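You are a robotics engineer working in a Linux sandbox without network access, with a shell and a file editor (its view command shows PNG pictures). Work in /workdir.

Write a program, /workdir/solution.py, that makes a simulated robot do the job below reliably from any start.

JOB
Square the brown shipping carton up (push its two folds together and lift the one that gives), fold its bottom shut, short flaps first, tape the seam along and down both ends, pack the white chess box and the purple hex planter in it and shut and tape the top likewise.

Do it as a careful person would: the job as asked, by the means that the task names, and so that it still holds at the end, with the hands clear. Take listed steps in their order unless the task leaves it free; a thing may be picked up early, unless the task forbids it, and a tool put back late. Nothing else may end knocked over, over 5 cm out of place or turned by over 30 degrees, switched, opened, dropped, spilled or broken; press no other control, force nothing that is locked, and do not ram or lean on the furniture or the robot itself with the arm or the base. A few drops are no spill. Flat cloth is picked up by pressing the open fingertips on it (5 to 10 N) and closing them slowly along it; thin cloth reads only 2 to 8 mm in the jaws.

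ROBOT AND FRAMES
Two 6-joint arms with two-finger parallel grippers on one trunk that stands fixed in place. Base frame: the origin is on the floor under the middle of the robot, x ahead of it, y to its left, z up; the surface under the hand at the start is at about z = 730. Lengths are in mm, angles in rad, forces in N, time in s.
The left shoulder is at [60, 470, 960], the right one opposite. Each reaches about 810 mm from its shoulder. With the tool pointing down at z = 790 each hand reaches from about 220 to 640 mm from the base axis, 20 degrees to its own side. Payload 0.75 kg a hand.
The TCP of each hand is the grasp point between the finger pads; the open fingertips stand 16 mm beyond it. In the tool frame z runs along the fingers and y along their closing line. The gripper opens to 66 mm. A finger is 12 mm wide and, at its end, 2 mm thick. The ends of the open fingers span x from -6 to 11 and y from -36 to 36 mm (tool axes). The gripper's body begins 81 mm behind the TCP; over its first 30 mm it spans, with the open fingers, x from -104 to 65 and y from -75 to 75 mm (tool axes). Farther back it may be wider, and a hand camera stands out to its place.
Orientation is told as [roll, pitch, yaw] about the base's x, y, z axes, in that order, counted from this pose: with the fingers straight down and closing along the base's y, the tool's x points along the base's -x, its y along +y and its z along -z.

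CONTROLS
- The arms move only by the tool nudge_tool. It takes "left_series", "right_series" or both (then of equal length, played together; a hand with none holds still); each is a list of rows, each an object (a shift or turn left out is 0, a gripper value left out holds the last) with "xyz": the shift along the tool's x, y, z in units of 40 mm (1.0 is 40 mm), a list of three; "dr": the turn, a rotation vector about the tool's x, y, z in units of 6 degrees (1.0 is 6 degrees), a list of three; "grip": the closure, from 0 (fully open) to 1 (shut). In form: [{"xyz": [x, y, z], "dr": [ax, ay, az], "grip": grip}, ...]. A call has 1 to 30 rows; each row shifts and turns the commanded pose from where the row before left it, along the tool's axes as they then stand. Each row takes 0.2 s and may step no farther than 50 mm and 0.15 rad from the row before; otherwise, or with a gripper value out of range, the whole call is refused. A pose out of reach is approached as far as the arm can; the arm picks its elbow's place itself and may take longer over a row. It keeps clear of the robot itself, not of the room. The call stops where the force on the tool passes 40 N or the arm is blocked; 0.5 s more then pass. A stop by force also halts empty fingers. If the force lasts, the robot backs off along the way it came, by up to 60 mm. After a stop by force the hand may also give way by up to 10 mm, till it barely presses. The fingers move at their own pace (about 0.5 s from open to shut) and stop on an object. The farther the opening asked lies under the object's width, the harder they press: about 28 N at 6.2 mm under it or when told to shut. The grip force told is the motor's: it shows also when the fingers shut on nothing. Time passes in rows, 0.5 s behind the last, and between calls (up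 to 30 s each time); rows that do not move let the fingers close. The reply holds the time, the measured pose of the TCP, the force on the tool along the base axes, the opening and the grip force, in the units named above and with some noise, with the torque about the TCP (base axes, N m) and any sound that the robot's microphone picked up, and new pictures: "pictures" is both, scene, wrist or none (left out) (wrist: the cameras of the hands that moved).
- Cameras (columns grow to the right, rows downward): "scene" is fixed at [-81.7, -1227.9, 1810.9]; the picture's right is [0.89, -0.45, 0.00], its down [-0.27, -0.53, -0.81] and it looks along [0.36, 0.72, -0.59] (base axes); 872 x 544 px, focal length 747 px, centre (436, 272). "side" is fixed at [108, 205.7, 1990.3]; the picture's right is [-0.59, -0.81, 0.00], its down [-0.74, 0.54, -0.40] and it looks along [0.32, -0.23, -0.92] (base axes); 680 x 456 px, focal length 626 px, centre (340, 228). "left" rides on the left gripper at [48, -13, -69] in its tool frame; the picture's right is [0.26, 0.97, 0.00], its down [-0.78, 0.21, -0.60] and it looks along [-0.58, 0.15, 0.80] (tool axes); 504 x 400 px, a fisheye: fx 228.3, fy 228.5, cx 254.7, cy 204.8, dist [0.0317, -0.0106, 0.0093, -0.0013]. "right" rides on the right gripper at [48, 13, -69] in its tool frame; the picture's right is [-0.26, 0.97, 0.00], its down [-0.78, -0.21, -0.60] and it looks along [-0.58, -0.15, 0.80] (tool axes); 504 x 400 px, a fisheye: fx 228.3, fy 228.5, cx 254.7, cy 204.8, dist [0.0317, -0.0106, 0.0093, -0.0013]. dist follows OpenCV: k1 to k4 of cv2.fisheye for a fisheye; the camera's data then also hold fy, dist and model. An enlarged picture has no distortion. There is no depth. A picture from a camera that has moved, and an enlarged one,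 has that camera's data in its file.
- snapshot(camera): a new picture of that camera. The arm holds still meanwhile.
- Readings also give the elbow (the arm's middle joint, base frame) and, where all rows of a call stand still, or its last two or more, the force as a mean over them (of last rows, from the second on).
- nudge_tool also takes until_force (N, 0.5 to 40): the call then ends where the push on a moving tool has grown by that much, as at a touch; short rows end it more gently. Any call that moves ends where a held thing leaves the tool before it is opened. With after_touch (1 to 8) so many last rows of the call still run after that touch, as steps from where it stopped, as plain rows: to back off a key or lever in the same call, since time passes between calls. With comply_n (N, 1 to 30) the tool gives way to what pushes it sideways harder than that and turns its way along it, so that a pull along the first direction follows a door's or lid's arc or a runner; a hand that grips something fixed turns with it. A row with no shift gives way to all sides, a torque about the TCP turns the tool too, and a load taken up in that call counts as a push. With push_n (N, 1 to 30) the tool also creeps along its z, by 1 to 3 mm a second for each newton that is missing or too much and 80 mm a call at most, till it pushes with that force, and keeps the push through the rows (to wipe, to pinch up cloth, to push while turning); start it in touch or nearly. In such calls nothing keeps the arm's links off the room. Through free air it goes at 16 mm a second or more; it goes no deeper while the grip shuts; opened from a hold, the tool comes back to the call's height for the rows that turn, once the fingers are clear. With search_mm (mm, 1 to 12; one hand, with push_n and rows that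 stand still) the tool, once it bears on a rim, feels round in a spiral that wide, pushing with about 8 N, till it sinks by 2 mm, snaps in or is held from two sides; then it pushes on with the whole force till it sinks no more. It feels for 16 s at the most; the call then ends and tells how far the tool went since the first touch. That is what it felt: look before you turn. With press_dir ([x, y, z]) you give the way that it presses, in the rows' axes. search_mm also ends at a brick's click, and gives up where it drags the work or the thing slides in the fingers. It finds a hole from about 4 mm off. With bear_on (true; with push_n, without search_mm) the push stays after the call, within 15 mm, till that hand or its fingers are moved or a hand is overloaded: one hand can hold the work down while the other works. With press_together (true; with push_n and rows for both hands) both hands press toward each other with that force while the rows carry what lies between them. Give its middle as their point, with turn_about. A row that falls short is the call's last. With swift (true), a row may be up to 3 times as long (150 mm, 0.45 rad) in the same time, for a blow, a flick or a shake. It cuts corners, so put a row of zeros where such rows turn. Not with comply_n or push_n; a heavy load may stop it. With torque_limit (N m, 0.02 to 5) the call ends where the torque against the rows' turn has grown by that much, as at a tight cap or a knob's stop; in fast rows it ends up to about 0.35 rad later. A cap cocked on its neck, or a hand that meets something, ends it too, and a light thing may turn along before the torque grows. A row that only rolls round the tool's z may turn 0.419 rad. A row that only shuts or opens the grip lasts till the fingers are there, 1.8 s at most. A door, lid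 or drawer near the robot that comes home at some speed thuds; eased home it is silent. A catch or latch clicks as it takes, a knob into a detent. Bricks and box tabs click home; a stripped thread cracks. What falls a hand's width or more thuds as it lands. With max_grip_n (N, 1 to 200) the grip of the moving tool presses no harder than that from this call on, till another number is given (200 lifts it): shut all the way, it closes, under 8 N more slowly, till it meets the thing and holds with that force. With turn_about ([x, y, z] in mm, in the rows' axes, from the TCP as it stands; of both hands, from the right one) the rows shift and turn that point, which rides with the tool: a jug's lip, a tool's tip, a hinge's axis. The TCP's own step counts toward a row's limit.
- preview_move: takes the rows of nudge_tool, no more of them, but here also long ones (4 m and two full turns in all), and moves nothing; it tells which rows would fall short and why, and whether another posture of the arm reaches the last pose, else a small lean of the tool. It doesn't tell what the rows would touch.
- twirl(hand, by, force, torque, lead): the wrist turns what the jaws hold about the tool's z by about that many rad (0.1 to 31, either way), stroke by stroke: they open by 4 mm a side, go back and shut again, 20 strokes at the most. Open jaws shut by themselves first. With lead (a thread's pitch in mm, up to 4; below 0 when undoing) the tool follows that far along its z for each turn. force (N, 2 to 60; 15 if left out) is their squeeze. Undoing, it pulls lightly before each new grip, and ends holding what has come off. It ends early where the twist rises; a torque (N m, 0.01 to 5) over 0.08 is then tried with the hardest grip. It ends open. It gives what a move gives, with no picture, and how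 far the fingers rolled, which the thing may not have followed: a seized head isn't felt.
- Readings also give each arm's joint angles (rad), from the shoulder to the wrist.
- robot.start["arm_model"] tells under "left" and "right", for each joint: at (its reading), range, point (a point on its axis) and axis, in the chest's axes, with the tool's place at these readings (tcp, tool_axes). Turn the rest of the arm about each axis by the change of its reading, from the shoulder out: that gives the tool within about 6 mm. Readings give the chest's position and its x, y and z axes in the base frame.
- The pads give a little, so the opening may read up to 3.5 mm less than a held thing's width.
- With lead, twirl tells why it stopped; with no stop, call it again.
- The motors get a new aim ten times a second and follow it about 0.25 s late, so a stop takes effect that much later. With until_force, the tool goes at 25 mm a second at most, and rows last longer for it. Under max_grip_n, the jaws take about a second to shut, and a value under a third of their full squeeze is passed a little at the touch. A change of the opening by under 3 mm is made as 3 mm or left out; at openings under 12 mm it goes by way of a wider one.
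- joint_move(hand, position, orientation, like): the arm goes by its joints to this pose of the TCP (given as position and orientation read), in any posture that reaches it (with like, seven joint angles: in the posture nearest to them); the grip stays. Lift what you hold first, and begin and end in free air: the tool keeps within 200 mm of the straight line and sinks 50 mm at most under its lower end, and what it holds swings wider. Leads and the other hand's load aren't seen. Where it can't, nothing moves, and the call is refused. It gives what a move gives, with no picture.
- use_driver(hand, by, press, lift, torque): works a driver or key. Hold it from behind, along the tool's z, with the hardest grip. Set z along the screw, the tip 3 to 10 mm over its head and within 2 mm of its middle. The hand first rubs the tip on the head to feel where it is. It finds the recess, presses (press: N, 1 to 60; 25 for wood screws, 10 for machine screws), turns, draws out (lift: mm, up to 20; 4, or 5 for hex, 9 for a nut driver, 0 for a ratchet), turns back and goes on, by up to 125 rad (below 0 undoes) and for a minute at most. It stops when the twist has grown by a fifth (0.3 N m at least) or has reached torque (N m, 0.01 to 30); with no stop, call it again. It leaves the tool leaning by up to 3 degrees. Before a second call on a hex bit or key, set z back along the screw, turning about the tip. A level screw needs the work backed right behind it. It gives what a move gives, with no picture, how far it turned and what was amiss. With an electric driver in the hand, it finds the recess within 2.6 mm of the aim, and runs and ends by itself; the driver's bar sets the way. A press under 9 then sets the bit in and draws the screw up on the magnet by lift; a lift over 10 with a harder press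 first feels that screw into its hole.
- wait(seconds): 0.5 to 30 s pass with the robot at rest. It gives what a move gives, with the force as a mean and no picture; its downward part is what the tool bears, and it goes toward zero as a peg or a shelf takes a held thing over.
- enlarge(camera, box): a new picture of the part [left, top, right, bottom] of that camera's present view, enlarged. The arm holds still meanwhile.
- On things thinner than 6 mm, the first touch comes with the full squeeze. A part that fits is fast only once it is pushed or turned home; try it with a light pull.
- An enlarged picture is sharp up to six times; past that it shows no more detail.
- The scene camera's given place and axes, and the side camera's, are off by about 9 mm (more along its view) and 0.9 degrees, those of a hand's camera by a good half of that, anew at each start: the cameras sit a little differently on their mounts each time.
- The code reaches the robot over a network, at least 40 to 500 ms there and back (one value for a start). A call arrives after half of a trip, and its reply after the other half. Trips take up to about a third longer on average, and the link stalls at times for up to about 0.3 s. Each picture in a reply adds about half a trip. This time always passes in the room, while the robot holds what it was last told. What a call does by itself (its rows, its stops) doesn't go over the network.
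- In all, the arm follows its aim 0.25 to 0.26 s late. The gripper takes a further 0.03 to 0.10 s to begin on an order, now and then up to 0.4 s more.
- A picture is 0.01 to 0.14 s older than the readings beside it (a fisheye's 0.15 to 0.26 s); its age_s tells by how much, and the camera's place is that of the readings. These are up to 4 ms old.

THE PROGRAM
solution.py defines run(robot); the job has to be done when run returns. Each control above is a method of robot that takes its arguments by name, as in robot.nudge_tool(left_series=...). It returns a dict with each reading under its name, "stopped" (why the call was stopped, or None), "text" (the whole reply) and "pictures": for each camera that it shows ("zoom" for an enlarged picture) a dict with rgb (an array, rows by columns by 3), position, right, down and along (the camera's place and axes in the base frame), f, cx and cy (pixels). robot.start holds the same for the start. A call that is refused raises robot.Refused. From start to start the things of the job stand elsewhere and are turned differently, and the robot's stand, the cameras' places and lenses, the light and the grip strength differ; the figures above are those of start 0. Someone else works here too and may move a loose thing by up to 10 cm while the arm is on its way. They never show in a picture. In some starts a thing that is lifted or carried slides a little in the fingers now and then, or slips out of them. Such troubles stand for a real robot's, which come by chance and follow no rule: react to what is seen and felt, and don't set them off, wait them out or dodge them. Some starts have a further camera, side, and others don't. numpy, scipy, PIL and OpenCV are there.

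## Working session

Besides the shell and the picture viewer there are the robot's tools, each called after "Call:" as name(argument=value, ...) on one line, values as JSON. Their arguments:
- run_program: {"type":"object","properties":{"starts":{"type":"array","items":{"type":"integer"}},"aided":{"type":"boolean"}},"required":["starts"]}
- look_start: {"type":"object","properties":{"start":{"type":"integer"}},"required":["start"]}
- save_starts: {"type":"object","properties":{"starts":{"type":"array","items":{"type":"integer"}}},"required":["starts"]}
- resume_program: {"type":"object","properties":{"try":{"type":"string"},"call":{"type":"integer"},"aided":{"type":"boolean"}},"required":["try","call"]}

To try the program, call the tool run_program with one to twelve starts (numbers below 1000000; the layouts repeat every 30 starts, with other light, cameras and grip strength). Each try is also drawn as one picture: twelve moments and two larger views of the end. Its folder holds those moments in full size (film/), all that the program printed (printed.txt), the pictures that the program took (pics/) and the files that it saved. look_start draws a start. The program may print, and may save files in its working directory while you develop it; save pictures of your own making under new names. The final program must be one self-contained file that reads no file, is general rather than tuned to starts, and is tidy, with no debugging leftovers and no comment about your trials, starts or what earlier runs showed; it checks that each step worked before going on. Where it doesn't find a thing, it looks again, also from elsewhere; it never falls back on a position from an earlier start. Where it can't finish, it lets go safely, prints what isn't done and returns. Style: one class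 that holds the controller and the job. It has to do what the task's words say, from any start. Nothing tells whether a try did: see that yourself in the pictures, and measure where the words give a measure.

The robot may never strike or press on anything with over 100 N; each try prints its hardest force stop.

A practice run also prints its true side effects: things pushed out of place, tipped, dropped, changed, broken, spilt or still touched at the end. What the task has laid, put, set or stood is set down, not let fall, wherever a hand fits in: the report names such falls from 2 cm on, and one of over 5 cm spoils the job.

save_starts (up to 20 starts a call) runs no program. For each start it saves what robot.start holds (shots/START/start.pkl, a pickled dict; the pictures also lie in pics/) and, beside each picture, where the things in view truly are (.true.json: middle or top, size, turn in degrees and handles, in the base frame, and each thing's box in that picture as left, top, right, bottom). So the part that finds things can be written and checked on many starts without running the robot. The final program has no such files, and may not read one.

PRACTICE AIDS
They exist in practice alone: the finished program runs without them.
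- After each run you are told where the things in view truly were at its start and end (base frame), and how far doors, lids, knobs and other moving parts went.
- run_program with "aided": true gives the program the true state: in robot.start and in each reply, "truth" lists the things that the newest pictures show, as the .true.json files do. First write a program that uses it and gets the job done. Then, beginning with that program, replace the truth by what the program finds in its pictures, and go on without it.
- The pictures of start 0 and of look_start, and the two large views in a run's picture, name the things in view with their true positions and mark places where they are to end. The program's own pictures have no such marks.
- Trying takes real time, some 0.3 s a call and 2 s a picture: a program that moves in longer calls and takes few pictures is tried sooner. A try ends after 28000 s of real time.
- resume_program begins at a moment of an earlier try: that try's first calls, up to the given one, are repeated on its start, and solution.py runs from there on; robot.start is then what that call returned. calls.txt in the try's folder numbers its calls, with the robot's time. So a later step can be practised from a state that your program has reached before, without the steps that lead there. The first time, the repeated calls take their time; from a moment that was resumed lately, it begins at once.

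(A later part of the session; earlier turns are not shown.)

View /workdir/view/a.png

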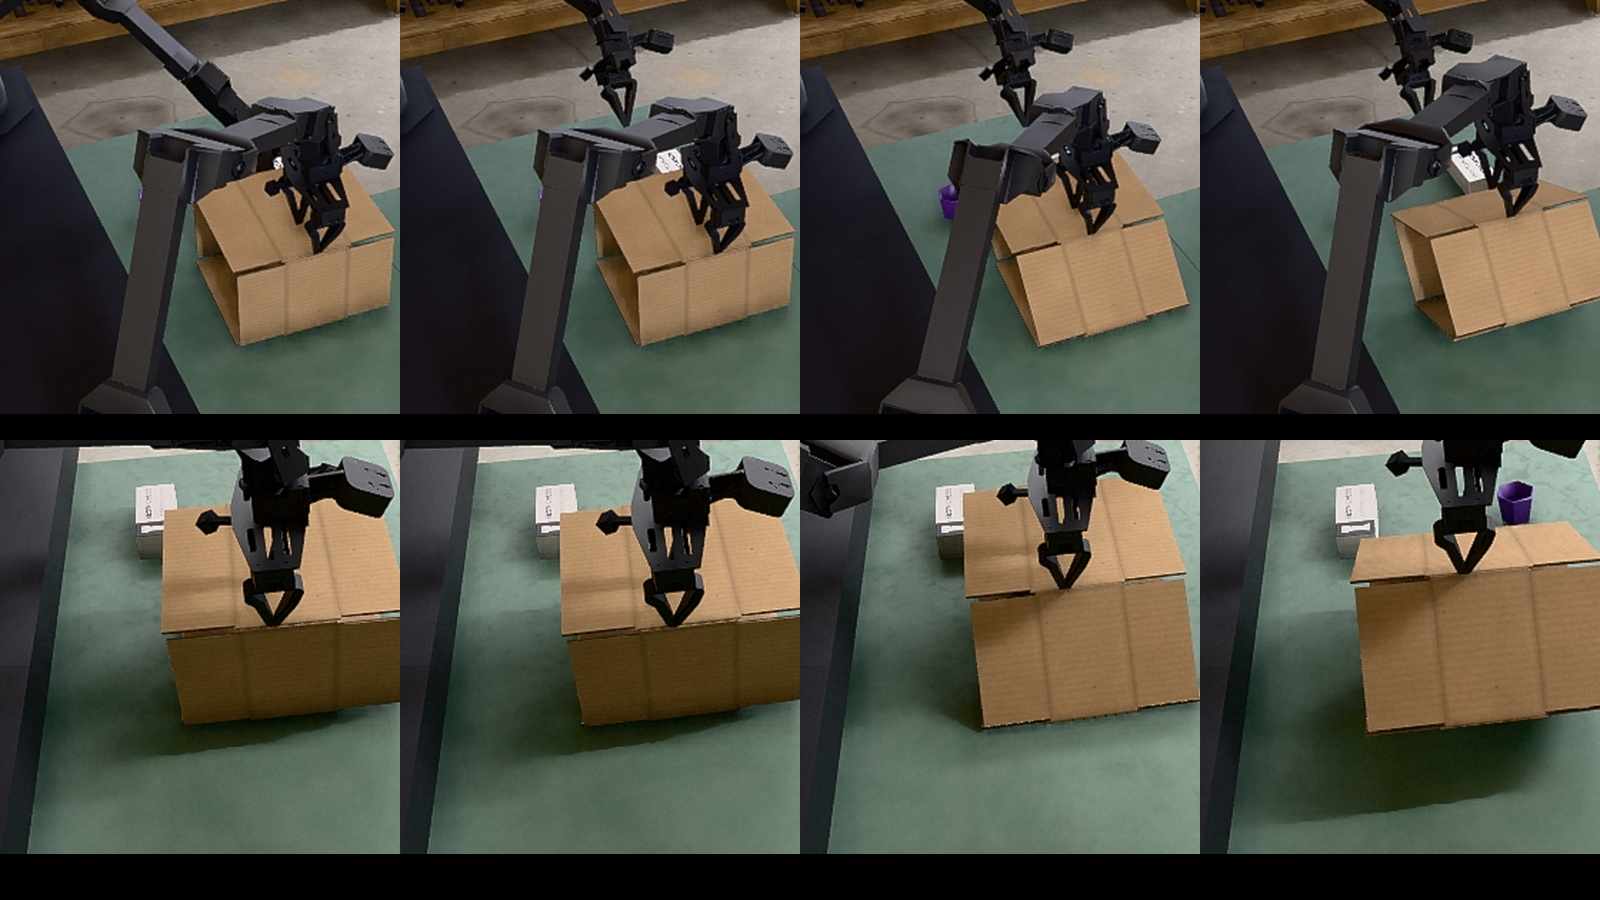

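```bash
cd /workdir && wc -l src/*.py && cat src/00_head.py src/10_arm.py
```

```text
  120 src/00_head.py
  325 src/10_arm.py
  229 src/20_see.py
  135 src/25_shapes.py
   97 src/30_survey.py
  136 src/40_carry.py
  198 src/50_flat.py
   83 src/60_flaps.py
  227 src/70_tape.py
   53 src/80_flip.py
  118 src/85_pack.py
   41 src/90_job.py
    3 src/99_tail.py
 1765 total
"""Squares a flat carton, shuts and tapes its bottom, packs it, and shuts and tapes its top.

Lengths are in mm, forces in N; angles are in degrees unless they belong to a joint.
"""
from collections import namedtuple
from contextlib import suppress
from itertools import product
from types import SimpleNamespace

import cv2
import numpy as np
from scipy.spatial import ConvexHull
from scipy.spatial.distance import cdist
from scipy.spatial.transform import Rotation

X, Y, Z = np.eye(3)
LEVEL = np.array([1.0, 1.0, 0.0])
DOWN = np.diag([-1.0, 1.0, -1.0])
HANDS = ("left", "right")
TABLE = 730.0
Unfinished, Slipped = RuntimeError, InterruptedError

# A pose of the TCP, with the closure of the grip and the force with which the hand is to push there.
Way = namedtuple("Way", "p R grip push", defaults=(None, None))
# A convex body in its place, with the weights of log red, green and blue by which it stands out (None: it only hides).
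Part = namedtuple("Part", "body p R tint")
# The middle and axes of the carton (x along the long walls, y along the tube), the angle between its walls, and
# how far its flaps are folded: those at the -y and the +y end, each on the -x, +x, -z and +z wall.
Carton = namedtuple("Carton", "p R angle flaps")


def vec(*values):
    return np.array(values if len(values) > 1 else values[0], float)


def norm(v):
    return float(np.linalg.norm(v))


def unit(v):
    return vec(v) / norm(v)


def sin(degrees):
    return np.sin(np.radians(degrees))


def cos(degrees):
    return np.cos(np.radians(degrees))


def wrap(degrees, period=360.0):
    return (degrees + period / 2) % period - period / 2


def heading(v):
    return float(np.degrees(np.arctan2(v[1], v[0])))


def toward(degrees):
    return vec(cos(degrees), sin(degrees), 0)


def spin(rotation_vector):
    return cv2.Rodrigues(vec(rotation_vector))[0]


def swing(axis, angles):
    """The rotations about a unit axis by any array of angles in rad."""
    K = np.cross(np.eye(3), axis)
    angles = np.asarray(angles)[..., None, None]
    return np.eye(3) + np.sin(angles) * K + (1 - np.cos(angles)) * (K @ K)


def turn(axis, degrees):
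    return spin(unit(axis) * np.radians(degrees))


def twist(R):
    return Rotation.from_matrix(R).as_rotvec()


def frame(z, y):
    """The rotation whose z axis is z and whose y axis is as near to y as can be."""
    z = unit(z)
    y = unit(y - z * (y @ z))
    return np.column_stack([np.cross(y, z), y, z])


def solid(corners, spacing=9.0, above=-np.inf):
    """A convex body: its faces, and points along its edges (above a height) with the two faces that meet at each."""
    hull = ConvexHull(vec(corners))
    samples = []
    for face, (triangle, neighbours) in enumerate(zip(hull.simplices, hull.neighbors)):
        for k, other in enumerate(neighbours):
            sides = hull.equations[[face, other]]
            if other > face and sides[0, :3] @ sides[1, :3] < 0.998:
                a, b = hull.points[np.delete(triangle, k)]
                count = round(norm(b - a) / spacing) if max(a[2], b[2]) > above else 0
                samples += [(a + (b - a) * (i + 0.5) / count, unit(b - a), sides) for i in range(count)]
    points, tangents, sides = map(np.array, zip(*samples))
    return SimpleNamespace(faces=np.unique(hull.equations.round(5), axis=0), half=np.abs(hull.points).max(0), corners=hull.points,
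                           points=points, tangents=tangents, sides=sides)


def block(*size):
    return solid(vec(list(product((-0.5, 0.5), repeat=3))) * size)


def hiding(parts):
    return [part._replace(tint=None) for part in parts]


def prism(radius, height, sides):
    return solid([toward(360 * k / sides) * radius + Z * z * height for k in range(sides) for z in (-0.5, 0.5)])


class CartonPacker:
    """The controller of the two arms, the vision, and the job."""

    # ------------------------------------------------------------------ the arms

    SHOULDER = {"left": vec(60, 470, 960), "right": vec(60, -470, 960)}
    UPPER_ARM, FOREARM, HAND, ELBOW_OFFSET = 305.94, 300.0, 200.0, 0.1974
    JOINT_LOW = vec(-3.054, -1.815, 0.035, -3.054, -1.832, -3.054)
    JOINT_HIGH = vec(3.054, 1.2217, 3.106, 3.054, 2.199, 3.054)
    STIFFNESS = vec(43, 265, 227, 10.4, 37.1, 10.4)  # N m per rad
    FRICTION = vec(4.5, 10, 9.5, 3.5, 3, 6) / 1000  # rad by which a joint trails its aim
    UNBORNE = vec(0, 11, 6, 2, 3, 0)  # weight at the hand that each joint's motor doesn't make up for
    EFFORT = vec(450, 450, 350, 120, 160, 60)  # mm of way that a rad of each joint counts as
    FINGERTIP = vec(4, 0, 16)

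    def __init__(self, robot):
        self.robot = robot
        self.reading = dict(robot.start)
        self.sounds = []
        self.errors = {h: np.zeros(12) for h in HANDS}  # of the six joints' readings, and of the camera's mount
        self.aim = {h: self.forward(h, self.angles(h)) for h in HANDS}
        self.goal = {h: Way(*self.pose(h)) for h in HANDS}
        self.lead = {h: np.zeros(6) for h in HANDS}
        self.trim = {h: np.zeros(3) for h in HANDS}
        self.point = {h: self.FINGERTIP for h in HANDS}
        self.load = {h: None for h in HANDS}
        self.held = {h: np.zeros((0, 4)) for h in HANDS}
        self.carried = {h: None for h in HANDS}
        self.adrift = set(HANDS)
        self.tone = {h: np.zeros(3) for h in HANDS}
        self.things = {}
        self.places, self.grasps = {}, {}
        self.carton = None
        self.pinned = None  # the carton's middle, from the left fingertips while these press on it
        self.gun, self.swivel, self.gun_home = None, 0.0, None
        self.dice = np.random.default_rng(0)

    def links(self, hand, q):
        """The point and axis of each joint, and the pose of the TCP, at these joint angles."""
        side = 1 if hand == "right" else -1
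        p, R, joints = self.SHOULDER[hand], np.eye(3), []
        chain = ((side * Z, 0, 0), (Y, self.ELBOW_OFFSET, self.UPPER_ARM), (Y, -self.ELBOW_OFFSET, self.FOREARM),
                 (side * Z, 0, 0), (Y, 0, 0), (side * Z, 0, self.HAND))
        for angle, (axis, offset, length) in zip(np.moveaxis(q, -1, 0), chain):
            joints.append((p, R @ axis))
            R = R @ (swing(axis, angle + offset) if angle.ndim else spin(axis * (angle + offset)))
            p = p + R[..., 2] * length
        return joints, p, R

    def forward(self, hand, q):
        return self.links(hand, q)[1:]

    def joints(self, hand, p, R):
        """The joint angles for a pose of the TCP, or None where the arm is too short."""
        side = 1 if hand == "right" else -1
        w = p - R[:, 2] * self.HAND - self.SHOULDER[hand]
        bend = (w @ w - self.UPPER_ARM ** 2 - self.FOREARM ** 2) / (2 * self.UPPER_ARM * self.FOREARM)
        if abs(bend) > 0.985:
            return None
        elbow = np.arccos(bend)
        waist = np.arctan2(w[1], w[0])
        pitch = (np.arctan2(np.hypot(w[0], w[1]), w[2])
                 - np.arctan2(self.FOREARM * np.sin(elbow), self.UPPER_ARM + self.FOREARM * bend))
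        M = (spin(Z * waist) @ spin(Y * (pitch + elbow))).T @ R
        return vec(side * waist, pitch - self.ELBOW_OFFSET, elbow + self.ELBOW_OFFSET,
                   side * np.arctan2(M[1, 2], M[0, 2]), np.arccos(np.clip(M[2, 2], -1, 1)),
                   side * np.arctan2(M[2, 1], -M[2, 0]))

    def spare(self, hand, q):
        """How far, in rad, these joint angles stay from their limits, from a straight elbow and from a wrist flip."""
        q = q - self.errors[hand][:6]
        return min((q - self.JOINT_LOW).min(), (self.JOINT_HIGH - q).min(), q[..., 4].min() - 0.15, q[..., 2].min() - 0.4)

    def margin(self, hand, ways):
        """What the joints have to spare along these poses."""
        Q = [self.joints(hand, w[0], w[1]) for w in ways]
        if any(q is None for q in Q):
            return -9.0
        return -1.0 if len(Q) > 1 and np.abs(np.diff(Q, axis=0)).max() > 2.0 else self.spare(hand, vec(Q))

    def choose(self, hand, plans, ignore=None):
        """Of (cost, poses) plans, the poses that are cheapest once joint limits and nearby things are counted."""
        best = (np.inf, None)
        for cost, ways in sorted(plans, key=lambda plan: plan[0]):
            margin = self.margin(hand, ways) if cost < best[0] else -1
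            if margin > 0.02:
                cost += 200 * max(0, 0.2 - margin)
                if ignore is not None:
                    gap = self.clearance(hand, vec([self.joints(hand, w.p, w.R) for w in ways]), ignore).min()
                    cost += 3 * max(0, 12 - gap)
                best = min(best, (cost, ways), key=lambda plan: plan[0])
        if best[1] is None:
            raise Unfinished(f"the {hand} hand has no posture for the next move")
        return best[1]

    def angles(self, hand):
        return np.delete(vec(self.reading[hand + "_joint angles"]), 2)

    def true_angles(self, hand):
        return self.angles(hand) + self.errors[hand][:6]

    def pose(self, hand):
        """Where the TCP truly is, by the readings and their known errors."""
        return self.forward(hand, self.true_angles(hand))

    def tip(self, hand):
        p, R = self.pose(hand)
        return p + R @ self.point[hand]

    def width(self, hand):
        return self.reading[hand + "_width"]

    def call(self, name, **arguments):
        reply = getattr(self.robot, name)(**arguments)
        self.reading.update(reply)
        self.sounds += [line for line in reply.get("text", "").split("\n") if line.startswith("heard")]
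        return reply

    def leverage(self, hand, q, point):
        """By how many rad each joint gives for each newton at a point of the tool."""
        joints, p, R = self.links(hand, q)
        return vec([np.cross(axis, p + R @ point - at) for at, axis in joints]) / 1000 / self.STIFFNESS[:, None]

    def sag(self, hand, q):
        """By how much the joints give under the arm's weight and its load."""
        sag = self.leverage(hand, q, -100 * Z)[:, 2] * self.UNBORNE
        if self.load[hand] is not None:
            sag += self.leverage(hand, q, self.load[hand][0])[:, 2] * self.load[hand][1]
        return sag

    def felt(self, hand):
        """The force with which a hand pushes at its working point, going by how far its soft joints give."""
        q = self.true_angles(hand)
        give = self.joints(hand, *self.aim[hand]) - self.angles(hand) - self.sag(hand, q)
        slopes = self.leverage(hand, q, self.point[hand]) / self.FRICTION[:, None]
        return np.linalg.solve(slopes.T @ slopes + np.eye(3) / 100, slopes.T @ (give / self.FRICTION))

    def between(self, hand, a, b, share, by_joints):
        """The pose that lies this share of the way from a to b."""
        if by_joints:
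            qa, qb = self.joints(hand, a.p, a.R), self.joints(hand, b.p, b.R)
            if qa is None or qb is None:
                raise Unfinished(f"the {hand} hand can't reach {b.p.round()}")
            p, R = self.forward(hand, qa + (qb - qa) * share)
        else:
            p, R = a.p + (b.p - a.p) * share, a.R @ spin(twist(a.R.T @ b.R) * share)
        pushes = [np.zeros(3) if w.push is None else w.push for w in (a, b)]
        return Way(p, R, b.grip, pushes[0] + (pushes[1] - pushes[0]) * share)

    def sample(self, routes, step, by_joints):
        """Cuts the hands' routes into equally many poses that lie at most step apart."""
        poses = {h: [] for h in routes}
        last = {h: self.goal[h] for h in routes}
        for i in range(max(map(len, routes.values()))):
            ends = {h: Way(*route[min(i, len(route) - 1)]) for h, route in routes.items()}
            count = 1
            for h, end in ends.items():
                probe = [self.between(h, last[h], end, k / 6, by_joints) for k in range(7)]
                for a, b in zip(probe, probe[1:]):
                    count = max(count, 6 * norm(b.p - a.p) / step, 6 * norm(twist(a.R.T @ b.R)) / 0.135,
                                6 * norm(b.push - a.push) / 4)
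            count = int(np.ceil(count - 1e-6))
            for h, end in ends.items():
                poses[h] += [self.between(h, last[h], end, (k + 1) / count, by_joints) for k in range(count)]
            last = ends
        return poses

    def aims(self, hand, poses):
        """What has to be commanded for the soft, sticking joints to pass through these poses."""
        before = self.joints(hand, self.goal[hand].p, self.goal[hand].R)
        lead, aims = self.lead[hand], []
        for way in poses:
            q = self.joints(hand, way.p, way.R)
            trimmed = self.joints(hand, way.p + self.trim[hand], way.R)
            if q is None or trimmed is None or np.abs(q - before).max() > 1.2:
                raise Unfinished(f"the {hand} hand can't reach {way.p.round()}")
            lead = np.clip(lead + 4 * (q - before), -self.FRICTION, self.FRICTION)
            aimed = (trimmed - self.errors[hand][:6] + lead + self.sag(hand, q)
                     + self.leverage(hand, q, self.point[hand]) @ way.push)
            limited = np.clip(aimed, self.JOINT_LOW + 0.01, self.JOINT_HIGH - 0.01)
            if np.abs(limited - aimed).max() > 0.08:
                raise Unfinished(f"the {hand} hand can't reach {way.p.round()}")
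            aims.append(Way(*self.forward(hand, limited), way.grip))
            before = q
        return aims, lead

    def move(self, left=None, right=None, step=42.0, by_joints=False, **options):
        """Moves one hand or both through the given poses; tells whether they got to the end."""
        routes = {h: r if isinstance(r, list) else [r] for h, r in zip(HANDS, (left, right)) if r is not None}
        poses = self.sample(routes, step, by_joints)
        planned = {h: self.aims(h, poses[h]) for h in routes}
        rows, reached = {h: [] for h in routes}, []
        last = {h: Way(*self.aim[h]) for h in routes}
        for ends in zip(*(planned[h][0] for h in routes)):
            ends = dict(zip(routes, ends))
            count = int(1 + max(max(norm(e.p - last[h].p) / 49, norm(twist(last[h].R.T @ e.R)) / 0.148)
                                for h, e in ends.items()))
            for k in range(count):
                for h, end in ends.items():
                    a, b = last[h], self.between(h, last[h], end, 1 / (count - k), False)
                    row = {"xyz": (a.R.T @ (b.p - a.p) / 40).tolist(),
                           "dr": (np.degrees(twist(a.R.T @ b.R)) / 6).tolist()}
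                    rows[h].append(row if b.grip is None else {**row, "grip": float(b.grip)})
                    last[h] = b
                reached.append(dict(last))
        for first in range(0, len(reached), 30):
            series = {h + "_series": rows[h][first:first + 30] for h in routes}
            reply = self.call("nudge_tool", **series, **options)
            if reply["stopped"] or "out of reach" in reply["text"] or "fell short" in reply["text"]:
                self.call("wait", seconds=1)
                self.adrift.update(routes)
                self.anchor()
                self.check_hands()
                return False
            for h in routes:
                self.aim[h] = reached[first:first + 30][-1][h][:2]
        for h in routes:
            self.goal[h], self.lead[h] = poses[h][-1], planned[h][1]
        self.check_hands()
        return True

    def anchor(self):
        """Tells each hand whose aim is no longer known exactly, in absolute terms, to stay where it is."""
        for hand in sorted(self.adrift):
            self.goal[hand], self.lead[hand], self.trim[hand] = Way(*self.pose(hand)), np.zeros(6), np.zeros(3)
            p, R = self.aim[hand] = self.forward(hand, self.angles(hand) + self.sag(hand, self.true_angles(hand)))
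            with suppress(self.robot.Refused):
                self.call("joint_move", hand=hand, position=p.tolist(), like=list(self.reading[hand + "_joint angles"]),
                          orientation=Rotation.from_matrix(R @ DOWN).as_euler("xyz").tolist())
                self.adrift.discard(hand)

    def lag(self, hand):
        """How far the hand's working point still is from where it was sent."""
        return self.goal[hand].p + self.goal[hand].R @ self.point[hand] - self.tip(hand)

    def shifted(self, hand, by=(0, 0, 0), grip=None):
        return Way(self.goal[hand].p + vec(by), self.goal[hand].R, grip)

    def grip(self, hand, closure, force=200):
        return self.move(**{hand: self.goal[hand]._replace(grip=closure)}, max_grip_n=force)

    def settle(self, hand, tolerance=2.0, axes=np.eye(3)):
        """Corrects the aim of a hand that is free along these axes till it is where it was sent."""
        for _ in range(3):
            lag = self.lag(hand) @ axes.T @ axes
            if norm(lag) < tolerance:
                return
            self.trim[hand] = np.clip(self.trim[hand] + lag, -15, 15)
            self.move(**{hand: self.goal[hand]})

    def at_tip(self, point, R, grip=None, push=None):
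        """The pose that puts the middle of the fingertips at a point."""
        return Way(point - R @ self.FINGERTIP, R, grip, push)

    # ------------------------------------------------------------------ ways through the room

    # Balls (x, y, z, radius, in the tool's axes) that fill a shut hand; the first four move with the fingers.
    BALLS = vec((3, 4, 0, 16), (3, -4, 0, 16), (0, 22, -42, 25), (0, -22, -42, 25), (0, 58, -90, 25), (0, -58, -90, 25),
                (0, 0, -95, 30), (54, 0, -85, 20), (-82, 0, -105, 34), (-40, 0, -120, 30), (0, 0, -145, 38),
                (0, 0, -200, 45))
    ROOM = {"table": [Part(block(1400, 2000, 200), vec(400, 0, TABLE - 100), np.eye(3), None)],
            "platform": [Part(block(600, 1500, 300), vec(-110, 0, 690), np.eye(3), None)]}

    def balls(self, hand, q, with_load=True):
        """Middles and radii of balls that fill the arm, the hand and what it holds."""
        joints, p, R = self.links(hand, q)
        local = np.vstack([self.BALLS, self.held[hand][:None if with_load else 0]])
        local[:4, 1] += np.sign(local[:4, 1]) * self.width(hand) / 2
        shoulder, elbow, wrist = (joints[k][0] for k in (1, 2, 4))
        arm = [wrist + (elbow - wrist) * share for share in (0.25, 0.5, 0.75, 1)] + [(elbow + shoulder) / 2]
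        return (np.concatenate([p[..., None, :] + local[:, :3] @ np.swapaxes(R, -1, -2), np.stack(arm, -2)], -2),
                np.append(local[:, 3], np.full(len(arm), 48)))

    def clearance(self, hand, q, ignore=()):
        """How far the arm keeps from the room, the things in it and the other arm."""
        middles, radii = self.balls(hand, q)
        other = HANDS[hand == "left"]
        others, other_radii = self.balls(other, self.true_angles(other))
        gaps = [(cdist(middles.reshape(-1, 3), others) - other_radii - 12).min(1).reshape(middles.shape[:-1])]
        for part in (part for name, parts in {**self.ROOM, **self.things}.items() if name not in ignore for part in parts):
            beyond = np.abs((middles - part.p) @ part.R) - part.body.half
            gaps.append(np.linalg.norm(np.maximum(beyond, 0), axis=-1) + np.minimum(beyond.max(-1), 0))
        return (np.min(gaps, 0) - radii).min(-1)

    def route(self, hand, way):
        """Joint angles on a short way to a pose that keeps clear of everything."""
        ends = [self.joints(hand, w.p, w.R) for w in (self.goal[hand], way)]
        if ends[0] is None or ends[1] is None:
            raise Unfinished(f"the {hand} hand can't reach {way.p.round()}")
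        first, last = ends
        at_ends = self.clearance(hand, vec(ends))
        shares = np.linspace(0, 1, 9)[1:, None]

        def costs(vias):
            stops = np.concatenate([np.broadcast_to(first, (len(vias), 1, 6)), vias,
                                    np.broadcast_to(last, (len(vias), 1, 6))], 1)
            q = (stops[:, :-1, None] + np.diff(stops, axis=1)[:, :, None] * shares).reshape(len(vias), -1, 6)
            wanted = np.minimum(32, np.minimum(*(gap - 3 + 0.2 * np.linalg.norm((q - end) * self.EFFORT, axis=-1)
                                                 for gap, end in zip(at_ends, ends))))
            outreach = np.sin(q[..., 1] + self.ELBOW_OFFSET) + np.sin(q[..., 1] + q[..., 2])
            lack = np.maximum(wanted - self.clearance(hand, q), 100 * (0.45 - outreach)).max(1).clip(0)
            return np.linalg.norm(np.diff(stops, axis=1) * self.EFFORT, axis=-1).sum(1) + 60 * lack, lack

        best = first + (last - first) * vec(1 / 3, 2 / 3)[:, None]
        if costs(best[None])[1][0] == 0:
            return [last]
        dice = self.dice
        low, high = np.maximum(self.JOINT_LOW + 0.15, vec(-9, -9, 0.6, -9, 0.3, -9)), self.JOINT_HIGH - 0.15
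        for scale in (1, 1, 0.6, 0.4, 0.25, 0.15, 0.1):
            vias = best + scale * (dice.normal(size=(160, 2, 6)) + dice.normal(size=(160, 1, 6))) * 90 / self.EFFORT.clip(200)
            vias[:20] = vec(ends) + dice.normal(size=(20, 2, 6)) * 0.08 - vec(0, 0.3, 0, 0, 0, 0)
            vias = np.concatenate([best[None], np.clip(vias, low, high)])
            cost, lack = costs(vias)
            best = vias[cost.argmin()]
        if lack[cost.argmin()] > 14:
            raise Unfinished(f"the {hand} hand finds no free way to {way.p.round()}")
        return [*best, last]

    def travel(self, hand, way, step=42.0):
        """Takes a hand to a pose through free air."""
        self.trim[hand] = np.zeros(3)
        for _ in range(3):
            ways = [Way(*self.forward(hand, q), way.grip) for q in self.route(hand, way)]
            if self.move(**{hand: ways}, by_joints=True, step=step):
                if hand not in self.adrift:
                    return
                self.anchor()
        raise Unfinished(f"the {hand} hand is held up on its way to {way.p.round()}")
```

```bash
cd /workdir && cat src/20_see.py src/25_shapes.py
```

```text
    # ------------------------------------------------------------------ the cameras

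    FIELD = 1.1  # radius of a fisheye's picture, in focal lengths
    CELL = 4.0
    MOUNT = {"left": (vec(47.8, -12.8, -69.4), spin((-0.545, -0.4195, 1.262))),
             "right": (vec(47.8, 12.8, -69.4), spin((-0.449, -0.5824, 1.759)))}
    FINGER = solid([(-1.35, -0.2, 15), (8.8, -0.2, 15), (-1.35, 1.4, 15), (8.4, 1.4, 15), (-15.1, 3.4, -25),
                    (19, 3.4, -25), (16.8, 17.8, -25), (-11, 17.8, -25)], 4.0, -20)
    KNUCKLE = solid([(-15, 3, -24), (20, 3, -24), (17, 18, -22), (-30, 5, -64), (26, 3, -60), (-12, 18, -22),
                     (21, 38, -32), (21, 47, -48), (22, 47, -75), (-22, 47, -75), (-24, 4, -75), (22, 4, -75)])
    RAIL = Part(block(48, 170, 40), vec(0, 0, -91), np.eye(3), None)
    CARD, WHITE, PURPLE = vec(1, -0.5, -0.5), vec(0.8, -1.9, 1.2), vec(0.2, -0.4, 0.2)
    BLUE, ORANGE, BLACK = vec(-0.4, 0, 0.4), vec(0.5, 0, -0.5), vec(-0.15, -0.15, -0.15)

    @staticmethod
    def project(view, d):
        """Pixels of points given in the camera's axes."""
        radius = np.hypot(d[..., 0], d[..., 1]) + 1e-9
        angle = np.arctan2(radius, d[..., 2])
        return view.centre + view.focal * d[..., :2] * (np.interp(angle, *view.lens) / radius)[..., None]

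    @staticmethod
    def pick(image, pixels):
        """Values of an image between its pixels."""
        flat = pixels.reshape(-1, 2).astype(np.float32)
        padded = np.resize(flat, (len(flat) // 256 + 1, 256, 2))
        values = cv2.remap(image, padded, None, cv2.INTER_LINEAR, borderMode=cv2.BORDER_CONSTANT)
        return values.reshape(-1, *image.shape[2:])[:len(flat)].reshape(*pixels.shape[:-1], *image.shape[2:])

    def camera(self, hand, q, errors=None):
        """Where a hand's camera truly is, and its axes, at these readings of the joints."""
        errors = self.errors[hand] if errors is None else errors
        p, R = self.forward(hand, q + errors[:6])
        eye, axes = self.mount(hand, errors[6:])
        return p + R @ eye, R @ axes

    def mount(self, hand, errors):
        eye, axes = self.MOUNT[hand]
        return eye + errors[:3], spin(errors[3:]) @ axes

    def fingers(self, width, body):
        return [Part(body, Y * side * width / 2, np.diag([1.0, side, 1.0]), self.BLACK) for side in (1, -1)]

    def develop(self, hand, picture):
        """A hand's picture as log colours, with its lens and the readings that belong to it."""
        angles = np.linspace(0, np.pi, 1200)
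        bent = angles * (1 + sum(k * np.minimum(angles, 1.3) ** (2 * i + 2) for i, k in enumerate(picture["dist"])))
        view = SimpleNamespace(hand=hand, q=self.angles(hand), width=self.width(hand), lens=(angles, bent),
                               focal=vec(picture["f"], picture["fy"]), centre=vec(picture["cx"], picture["cy"]) - 0.5)
        view.colour = np.log(cv2.GaussianBlur(np.asarray(picture["rgb"], np.float32), (0, 0), 0.6) + 20)
        own, other = (self.balls(h, self.true_angles(h), with_load=False) for h in (hand, HANDS[hand == "left"]))
        view.arms = [np.concatenate([a[-4:], b]) for a, b in zip(own, other)]
        self.mask(view)
        return view

    def mask(self, view, hand_hides=True):
        """Marks where the picture shows the room, and not the lens's rim or the robot."""
        rows, columns = view.colour.shape[:2]
        d = (np.stack(np.meshgrid(np.arange(1.5, columns, 4), np.arange(1.5, rows, 4)), -1) - view.centre) / view.focal
        radius = np.linalg.norm(d, axis=-1, keepdims=True) + 1e-9
        angle = np.interp(radius, *view.lens[::-1])
        eye, axes = self.mount(view.hand, self.errors[view.hand][6:])
        rays = np.concatenate([d / radius * np.sin(angle), np.cos(angle)], -1) @ axes.T
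        clear = radius[..., 0] < self.FIELD
        if hand_hides:
            for part in [self.RAIL, *self.fingers(view.width, self.FINGER), *self.fingers(view.width, self.KNUCKLE)]:
                clear &= np.isinf(self.depths(eye, rays, part))
            place, turned = self.camera(view.hand, view.q)
            sights = (view.arms[0] - place) @ turned @ axes.T
            clear &= (rays @ sights.T < np.sqrt(np.abs((sights ** 2).sum(1) - view.arms[1] ** 2))).all(-1)
        view.clear = cv2.erode(cv2.resize(np.float32(clear), (columns, rows)), np.ones((3, 3), np.uint8), borderValue=0)

    def peek(self, hand, target, side=Z, distance=270):
        """A picture of a place from about that side of it, taken from a free pose near the hand's present one."""
        eye, axes = self.MOUNT[hand]
        sight, options = frame(axes[:, 2] - 0.3 * axes[:, 1], Y), []
        for _ in range(700):
            back = unit(unit(side) + self.dice.normal(size=3) * self.dice.uniform(0, 0.5))
            R = frame(-back, self.dice.normal(size=3)) @ sight.T
            farther = self.dice.uniform(0, 90)
            q = self.joints(hand, target + back * (distance + farther) - R @ eye, R)
            if q is not None and self.spare(hand, q) > 0.15:
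                options.append((900 * norm(back - unit(side)) + 1.5 * farther
                                + norm((q - self.true_angles(hand)) * self.EFFORT), q))
        for _, q in sorted(options, key=lambda option: option[0]):
            if self.clearance(hand, q) > 35:
                self.travel(hand, Way(*self.forward(hand, q), None if len(self.held[hand]) else 0))
                break
        return self.look(hand)

    def look(self, hand):
        """A picture from a hand, taken once the arm has come to rest."""
        self.call("wait", seconds=0.5)
        return self.develop(hand, self.call("snapshot", camera=hand)["pictures"][hand])

    @staticmethod
    def depths(eye, directions, part):
        """How many lengths of each direction away from the eye the part is met."""
        normals = part.body.faces[:, :3] @ part.R.T
        heights = normals @ (eye - part.p) + part.body.faces[:, 3]
        slopes = directions @ normals.T + 1e-12
        enter = np.where(slopes < 0, -heights / slopes, 0).max(-1)
        leave = np.where(slopes > 0, -heights / slopes, np.inf).min(-1)
        return np.where(enter < leave, enter, np.inf)

    def outline(self, view, camera, parts):
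        """The visible points on the parts' contours, with their pixels and the way outward there."""
        eye, axes = camera
        found = []
        for index, (body, p, R, tint) in enumerate(parts):
            if tint is None:
                continue
            local_eye = (eye - p) @ R
            facing = body.sides[..., :3] @ local_eye + body.sides[..., 3] > 0
            rim = facing[:, 0] != facing[:, 1]
            points, tangents = body.points[rim], body.tangents[rim]
            outward = np.cross(tangents, points - local_eye)
            outward *= (np.sign((outward * body.sides[rim, :, :3].sum(1)).sum(1))
                        / (np.linalg.norm(outward, axis=1) + 1e-9))[:, None]
            found.append((np.full(len(points), index), points, p + points @ R.T - eye, tangents @ R.T, outward @ R.T))
        owner, local, sight, tangent, outward = map(np.concatenate, zip(*found))
        pixel = self.project(view, sight @ axes)
        along = self.project(view, (sight + tangent) @ axes) - pixel
        across = along[:, ::-1] * vec(1, -1) / (np.linalg.norm(along, axis=1)[:, None] + 1e-9)
        across *= np.sign(((self.project(view, (sight + outward) @ axes) - pixel) * across).sum(1))[:, None]
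        distance = np.linalg.norm(sight, axis=1)
        near, far = (vec([self.depths(eye, sight + outward * gap, part) for part in parts]) for gap in (0.2, 2.5))
        tints = vec([np.zeros(3) if part.tint is None else part.tint for part in parts])
        inner = np.isfinite(far.min(0)) & (tints[far.argmin(0)] == tints[owner]).all(1)
        keep = (near.min(0) > 1 - 1.5 / distance) & ~(inner & (far.min(0) < 1 + 4 / distance))
        keep &= self.pick(view.clear, pixel) > 0.99
        return SimpleNamespace(owner=owner[keep], local=local[keep], pixel=pixel[keep], across=across[keep],
                               tint=tints[owner[keep]], inner=inner[keep])

    def match(self, view, camera, parts, reach):
        """Adds to the outline how far outward, within reach, the picture shows an edge, and how clearly."""
        rim = self.outline(view, camera, parts)
        blur = 2 + reach // 8
        steps = np.arange(-reach - blur, reach + blur + 1.0)
        pixels = rim.pixel[:, None] + rim.across[:, None] * steps[:, None]
        weights = np.where(rim.inner[:, None], 1 / 3, rim.tint)
        profile, clear = (self.pick(view.colour, pixels) * weights[:, None]).sum(2), self.pick(view.clear, pixels)
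        span = 2 * reach + 1
        contrast = sum(profile[:, blur - k:blur - k + span] - profile[:, blur + k:blur + k + span]
                       for k in range(1, blur + 1)) / blur
        contrast = np.where(rim.inner[:, None], np.abs(contrast), contrast)
        contrast *= np.minimum(clear[:, :span], clear[:, -span:]) > 0.99
        peak = np.zeros_like(contrast)
        peak[:, 1:-1] = contrast[:, 1:-1] * (contrast[:, 1:-1] >= np.maximum(contrast[:, :-2], contrast[:, 2:]))
        best = np.argmax(np.sqrt(np.maximum(peak, 0)) / (1 + (steps[blur:-blur] / reach) ** 2), 1).clip(1, span - 2)
        before, at, after = (contrast[np.arange(len(best)), best + k] for k in (-1, 0, 1))
        rim.offset = best - reach + np.clip((after - before) / (2 * (2 * at - before - after) + 1e-9), -0.5, 0.5)
        strength = peak[np.arange(len(best)), best]
        rim.trust = np.where(rim.inner, 0.4 * np.clip(strength / 0.1 - 0.4, 0, 1), np.clip(strength / 0.15 - 0.4, 0, 1))
        return rim

    def fit(self, views, stage, guess, spread, reaches=(24, 16, 10, 6, 4, 3)):
        """The parameters at which stage, which gives a camera and parts for each view, best meets the edges."""
        x = vec(guess)
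        for reach in reaches:
            rims = [self.match(view, *shown, reach) for view, shown in zip(views, stage(x))]

            def misses(values):
                out = []
                for view, rim, ((eye, axes), parts) in zip(views, rims, stage(values)):
                    p, R = (vec([part[k] for part in parts])[rim.owner] for k in (1, 2))
                    pixel = self.project(view, (p + np.einsum("nij,nj->ni", R, rim.local) - eye) @ axes)
                    out.append(((pixel - rim.pixel) * rim.across).sum(1) - rim.offset)
                return np.concatenate(out)

            miss, trust = misses(x), np.concatenate([rim.trust for rim in rims])
            slopes = np.column_stack([(misses(x + 0.01 * step) - miss) / 0.01 for step in np.diag(spread)])
            change, away = np.zeros(len(x)), (x - guess) / spread
            for scale in np.geomspace(reach, 0.6 + reach / 8, 6):
                weight = trust / (1 + ((miss + slopes @ change) / scale) ** 2) ** 2 / (1.2 + reach / 8) ** 2
                information = slopes.T @ (slopes * weight[:, None]) + np.eye(len(x))
                change = -np.linalg.solve(information, slopes.T @ (weight * miss) + away)
            x = x + change * spread
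        met = (np.abs(miss + slopes @ change) < 2) & (trust > 0.2)
        outer = ~np.concatenate([rim.inner for rim in rims])
        seen_in = np.repeat(np.arange(len(views)), [len(rim.inner) for rim in rims])
        hits, tries = (np.bincount(seen_in[chosen], minlength=len(views)) for chosen in (met & outer, outer))
        return SimpleNamespace(x=x, doubt=np.sqrt(np.diag(np.linalg.inv(information))) * spread, count=met.sum(),
                               score=np.where(met, 1, np.where(outer, -2, -0.5)).sum(),
                               share=hits.sum() / max(tries.sum(), 1), shares=(hits + 8) / (tries + 8))

    def sighting(self, view, points):
        """Where a view shows these points, and how well: near and steep is best."""
        eye, axes = self.camera(view.hand, view.q)
        pixels, sight = self.project(view, (points - eye) @ axes), eye - points
        return pixels, (self.pick(view.clear, pixels) > 0.99) * (300 * sight[..., 2] / (sight ** 2).sum(-1)) ** 4

    def colours(self, views, points):
        """The log colours, less the table's, that the views show at these points."""
        total, weights = 0, 1e-9
        for view in views:
            pixels, weight = self.sighting(view, points)
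            total = total + (self.pick(view.colour, pixels) - self.tone[view.hand]) * weight[..., None]
            weights = weights + weight
        return total / weights[..., None], weights > 0.01

    def grid(self, height):
        x, y = np.meshgrid(np.arange(160, 900, self.CELL), np.arange(-800, 480, self.CELL), indexing="ij")
        return np.stack([x, y, np.full_like(x, TABLE + height)], -1)

    def learn_tone(self, hand, views):
        """Notes the colour in which a hand's camera shows the table."""
        colours, seen = self.colours(views, self.grid(0)[15:95, 30:270])
        colours = colours[seen] + self.tone[hand]
        greenness = colours @ vec(-1, 1, 0)
        self.tone[hand] = np.median(colours[greenness >= np.percentile(greenness, 60)], 0)

    def find_patches(self, points, likeness, length, width):
        """The places where a rectangle fills a map of likeness (-1 to 1) well, the best first, and how it is turned there."""
        reach = np.hypot(length, width) / 2 + 25
        x, y = np.meshgrid(*[np.arange(-(reach // self.CELL), reach // self.CELL + 1) * self.CELL] * 2, indexing="ij")
        scores = []
        for yaw in range(0, 180, 5):
            beyond = np.maximum(np.abs(x * cos(yaw) + y * sin(yaw)) - length / 2,
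                                np.abs(y * cos(yaw) - x * sin(yaw)) - width / 2)
            inside, ring = beyond < 0, (beyond > 4) & (beyond < 24)
            kernel = np.float32(0.6 * inside / inside.sum() - 0.4 * ring / ring.sum())
            scores.append(cv2.filter2D(np.float32(likeness), -1, kernel, borderType=cv2.BORDER_CONSTANT).ravel())
        points, yaws, scores, found = points.reshape(-1, 3), 5 * np.argmax(scores, 0), np.max(scores, 0), []
        while len(found) < 4 and scores.max() > 0.25:
            found.append((points[scores.argmax()], yaws[scores.argmax()]))
            scores[np.linalg.norm(points - found[-1][0], axis=1) < length] = 0
        return found

    # ------------------------------------------------------------------ the things

    LENGTH, WIDTH, FLAP, PLY = 210.0, 140.0, 72.0, 3.8
    WALLS = {WIDTH: block(WIDTH + 2, 93.2, PLY), LENGTH: block(LENGTH + 2, 101, PLY)}
    FLAPS = {WIDTH: block(WIDTH - 4.5, FLAP, PLY), LENGTH: block(LENGTH - 4.5, FLAP, PLY)}
    ROLLER, ROLLER_RADIUS = vec(104.5, -57.5, 29), 13.0
    SHAPES = {
        "chess box": [Part(block(120.5, 52.5, 37), Z * 18.5, np.eye(3), WHITE),
                      Part(block(30, 52, 1), vec(-45, 0, 37), np.eye(3), BLACK)],
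        "planter": [Part(solid([toward(60 * k) * r + Z * z for k in range(6) for r, z in ((21.2, -21), (27.6, 21))], 6.0),
                         Z * 21, np.eye(3), PURPLE)],
        "tape gun": [Part(prism(53.7, 47, 32), Z * 28.5, np.eye(3), ORANGE),
                     Part(prism(53.7, 1, 48), Z * 52.5, np.eye(3), vec(0.4, 0.3, -0.3)),
                     Part(prism(37.2, 0.6, 40), Z * 53.3, np.eye(3), vec(-0.5, -0.1, 0.2)),
                     Part(block(132, 21.5, 28), vec(-125, -26.4, 28), np.eye(3), BLUE),
                     Part(prism(13.5, 53, 8), ROLLER, np.eye(3), BLACK)]}

    def hinges(self, carton):
        """For each wall its middle, the way outward, its length and half its height."""
        u, v, w = carton.R.T
        d, n = u * cos(carton.angle) + w * sin(carton.angle), w * cos(carton.angle) - u * sin(carton.angle)
        return [(carton.p + shift + out * self.PLY / 2, out, length, half) for shift, out, length, half in (
            (-u * self.LENGTH / 2, n, self.WIDTH, 46.6), (u * self.LENGTH / 2, -n, self.WIDTH, 46.6),
            (-d * self.WIDTH / 2, -w, self.LENGTH, 50.5), (d * self.WIDTH / 2, w, self.LENGTH, 50.5))]

    def panels(self, carton):
        v, parts = carton.R[:, 1], []
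        for (middle, out, length, half), folded in zip(self.hinges(carton), np.transpose(carton.flaps)):
            along = np.cross(v, out)
            parts.append(Part(self.WALLS[length], middle, np.column_stack([along, v, out]), self.CARD))
            for end, angle in zip((-v, v), folded):
                reach, face = end * cos(angle) - out * sin(angle), out * cos(angle) + end * sin(angle)
                parts.append(Part(self.FLAPS[length], middle + end * half + reach * self.FLAP / 2,
                                  np.column_stack([along, reach, face]), self.CARD))
        return parts

    def placed(self, name, p, R):
        return [part._replace(p=p + R @ part.p, R=R @ part.R) for part in self.SHAPES[name]]

    # What each thing is first found by: a patch's colour, its middle in the thing's axes, and its size.
    MARKS = {"carton": ((0.46, 0.08, -0.1), (0, 0, 10), (350, 245)),
             "chess box": ((0.68, 0.5, 0.58), (18, 0, 34), (88, 54)),
             "planter": ((-1.2, -1.9, -1.0), (0, 0, 28), (50, 50)),
             "tape gun": ((-0.35, -0.1, 0.4), (-120, -28, 40), (130, 28))}

    def likeness(self, views, points, colour):
        """How like a colour (-1 to 1) the views show these points; 0 where none shows them."""
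        colours, seen = self.colours(views, points)
        metric = np.eye(3) - 0.65 / 3
        return seen * np.clip(3 - 5 * np.linalg.norm((colours - colour) @ metric, axis=-1) / norm(colour @ metric), -1, 1)

    def spot(self, name, views, near=None):
        """The rough places (x, y, yaw) in which a thing may lie, going by the patch of its colour."""
        colour, middle, size = map(vec, self.MARKS[name])
        points = self.grid(middle[2])
        likeness = self.likeness(views, points, colour)
        if near is not None:
            likeness *= np.linalg.norm((points - near)[..., :2], axis=-1) < 170 + size[0]
        return [vec(*(p - turn(Z, yaw + more) @ middle)[:2], yaw + more) for p, yaw in self.find_patches(points, likeness, *size)
                for more in ((0, 20, 40) if name == "planter" else (0, 180))]

    def locate(self, name, views, near=None):
        """Notes where a thing stands on the table; tells whether the pictures show it."""

        def tried(x, y, yaw):
            corners = np.vstack([part.p + part.body.corners @ part.R.T
                                 for part in self.placed(name, vec(x, y, TABLE), turn(Z, yaw))])
            best = sorted(views, key=lambda view: -self.sighting(view, corners)[1].sum())[:3]
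            cameras = [self.camera(view.hand, view.q) for view in best]

            def stage(x):
                parts = self.placed(name, vec(x[0], x[1], TABLE + x[3]), turn(Z, x[2]))
                return [(camera, parts) for camera in cameras]

            return self.fit(best, stage, [x, y, yaw, 0], vec(12, 12, 12, 1.5), (20, 12, 8, 5, 3))

        guesses = self.spot(name, views, near)
        if name in self.places:
            guesses.append((*self.places[name].p[:2], heading(self.places[name].R[:, 0])))
        found = max((tried(*guess) for guess in guesses), key=lambda found: found.count * found.share ** 2, default=None)
        self.last = found
        if found is None or found.share < 0.6 or found.count < 15:
            return False
        x, y, yaw, _ = found.x
        if name == "planter" and name in self.places:
            yaw -= 60 * round((yaw - heading(self.places[name].R[:, 0])) / 60)
        self.note(name, vec(x, y, TABLE), turn(Z, yaw))
        return True

    def note(self, name, p, R):
        self.places[name], self.things[name] = Way(p, R), self.placed(name, p, R)

    def seek(self, name, hand, place):
        """Looks for a thing near a place, from up to three sides."""
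        views, home = [], unit((self.SHOULDER[hand] - place) * LEVEL)
        for bearing, distance in ((0, 230), (-70, 300), (70, 300)):
            views.append(self.peek(hand, place + Z * 20, Z + 0.4 * turn(Z, bearing) @ home, distance))
            if self.locate(name, views, place):
                return True
        return False

    def find(self, name, hand):
        """Looks for a thing where it was last seen, then all over the table, then closely at what has its colour."""
        if name in self.places and self.seek(name, hand, self.places[name].p * LEVEL + Z * TABLE):
            return
        views = self.survey()
        if not self.locate(name, views) and not any(
                self.seek(name, hand, vec(x, y, TABLE)) for x, y, _ in self.spot(name, views)[::2]):
            raise Unfinished(f"the {name} isn't to be seen")

    def rested(self, carton, height=0.0):
        """The carton let down on the table."""
        lowest = min(part.p[2] - np.abs(part.R[2]) @ part.body.half for part in self.panels(carton))
        return carton._replace(p=carton.p + Z * (TABLE + height - lowest))

    def note_carton(self, carton):
        self.carton, self.things["carton"] = carton, self.panels(carton)

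    def fit_carton(self, views, guess, angle=0.01, flaps=0.01, reaches=(24, 16, 10, 6, 4, 3)):
        """The carton as the views show it; angle and flaps tell how far these may differ from the guess."""
        cameras = [self.camera(view.hand, view.q) for view in views]

        def made(x):
            return self.rested(Carton(guess.p + x[:3], turn(Z, x[3]) @ guess.R, guess.angle + x[4],
                                      guess.flaps + x[5:].reshape(2, 4)), x[2])

        def stage(x):
            parts = self.panels(made(x))
            return [(camera, parts) for camera in cameras]

        spread = np.concatenate([(25, 25, 1, 10, angle), np.broadcast_to(flaps, (2, 4)).ravel()])
        found = self.fit(views, stage, np.zeros(13), spread, reaches)
        found.carton = made(found.x)
        return found
```

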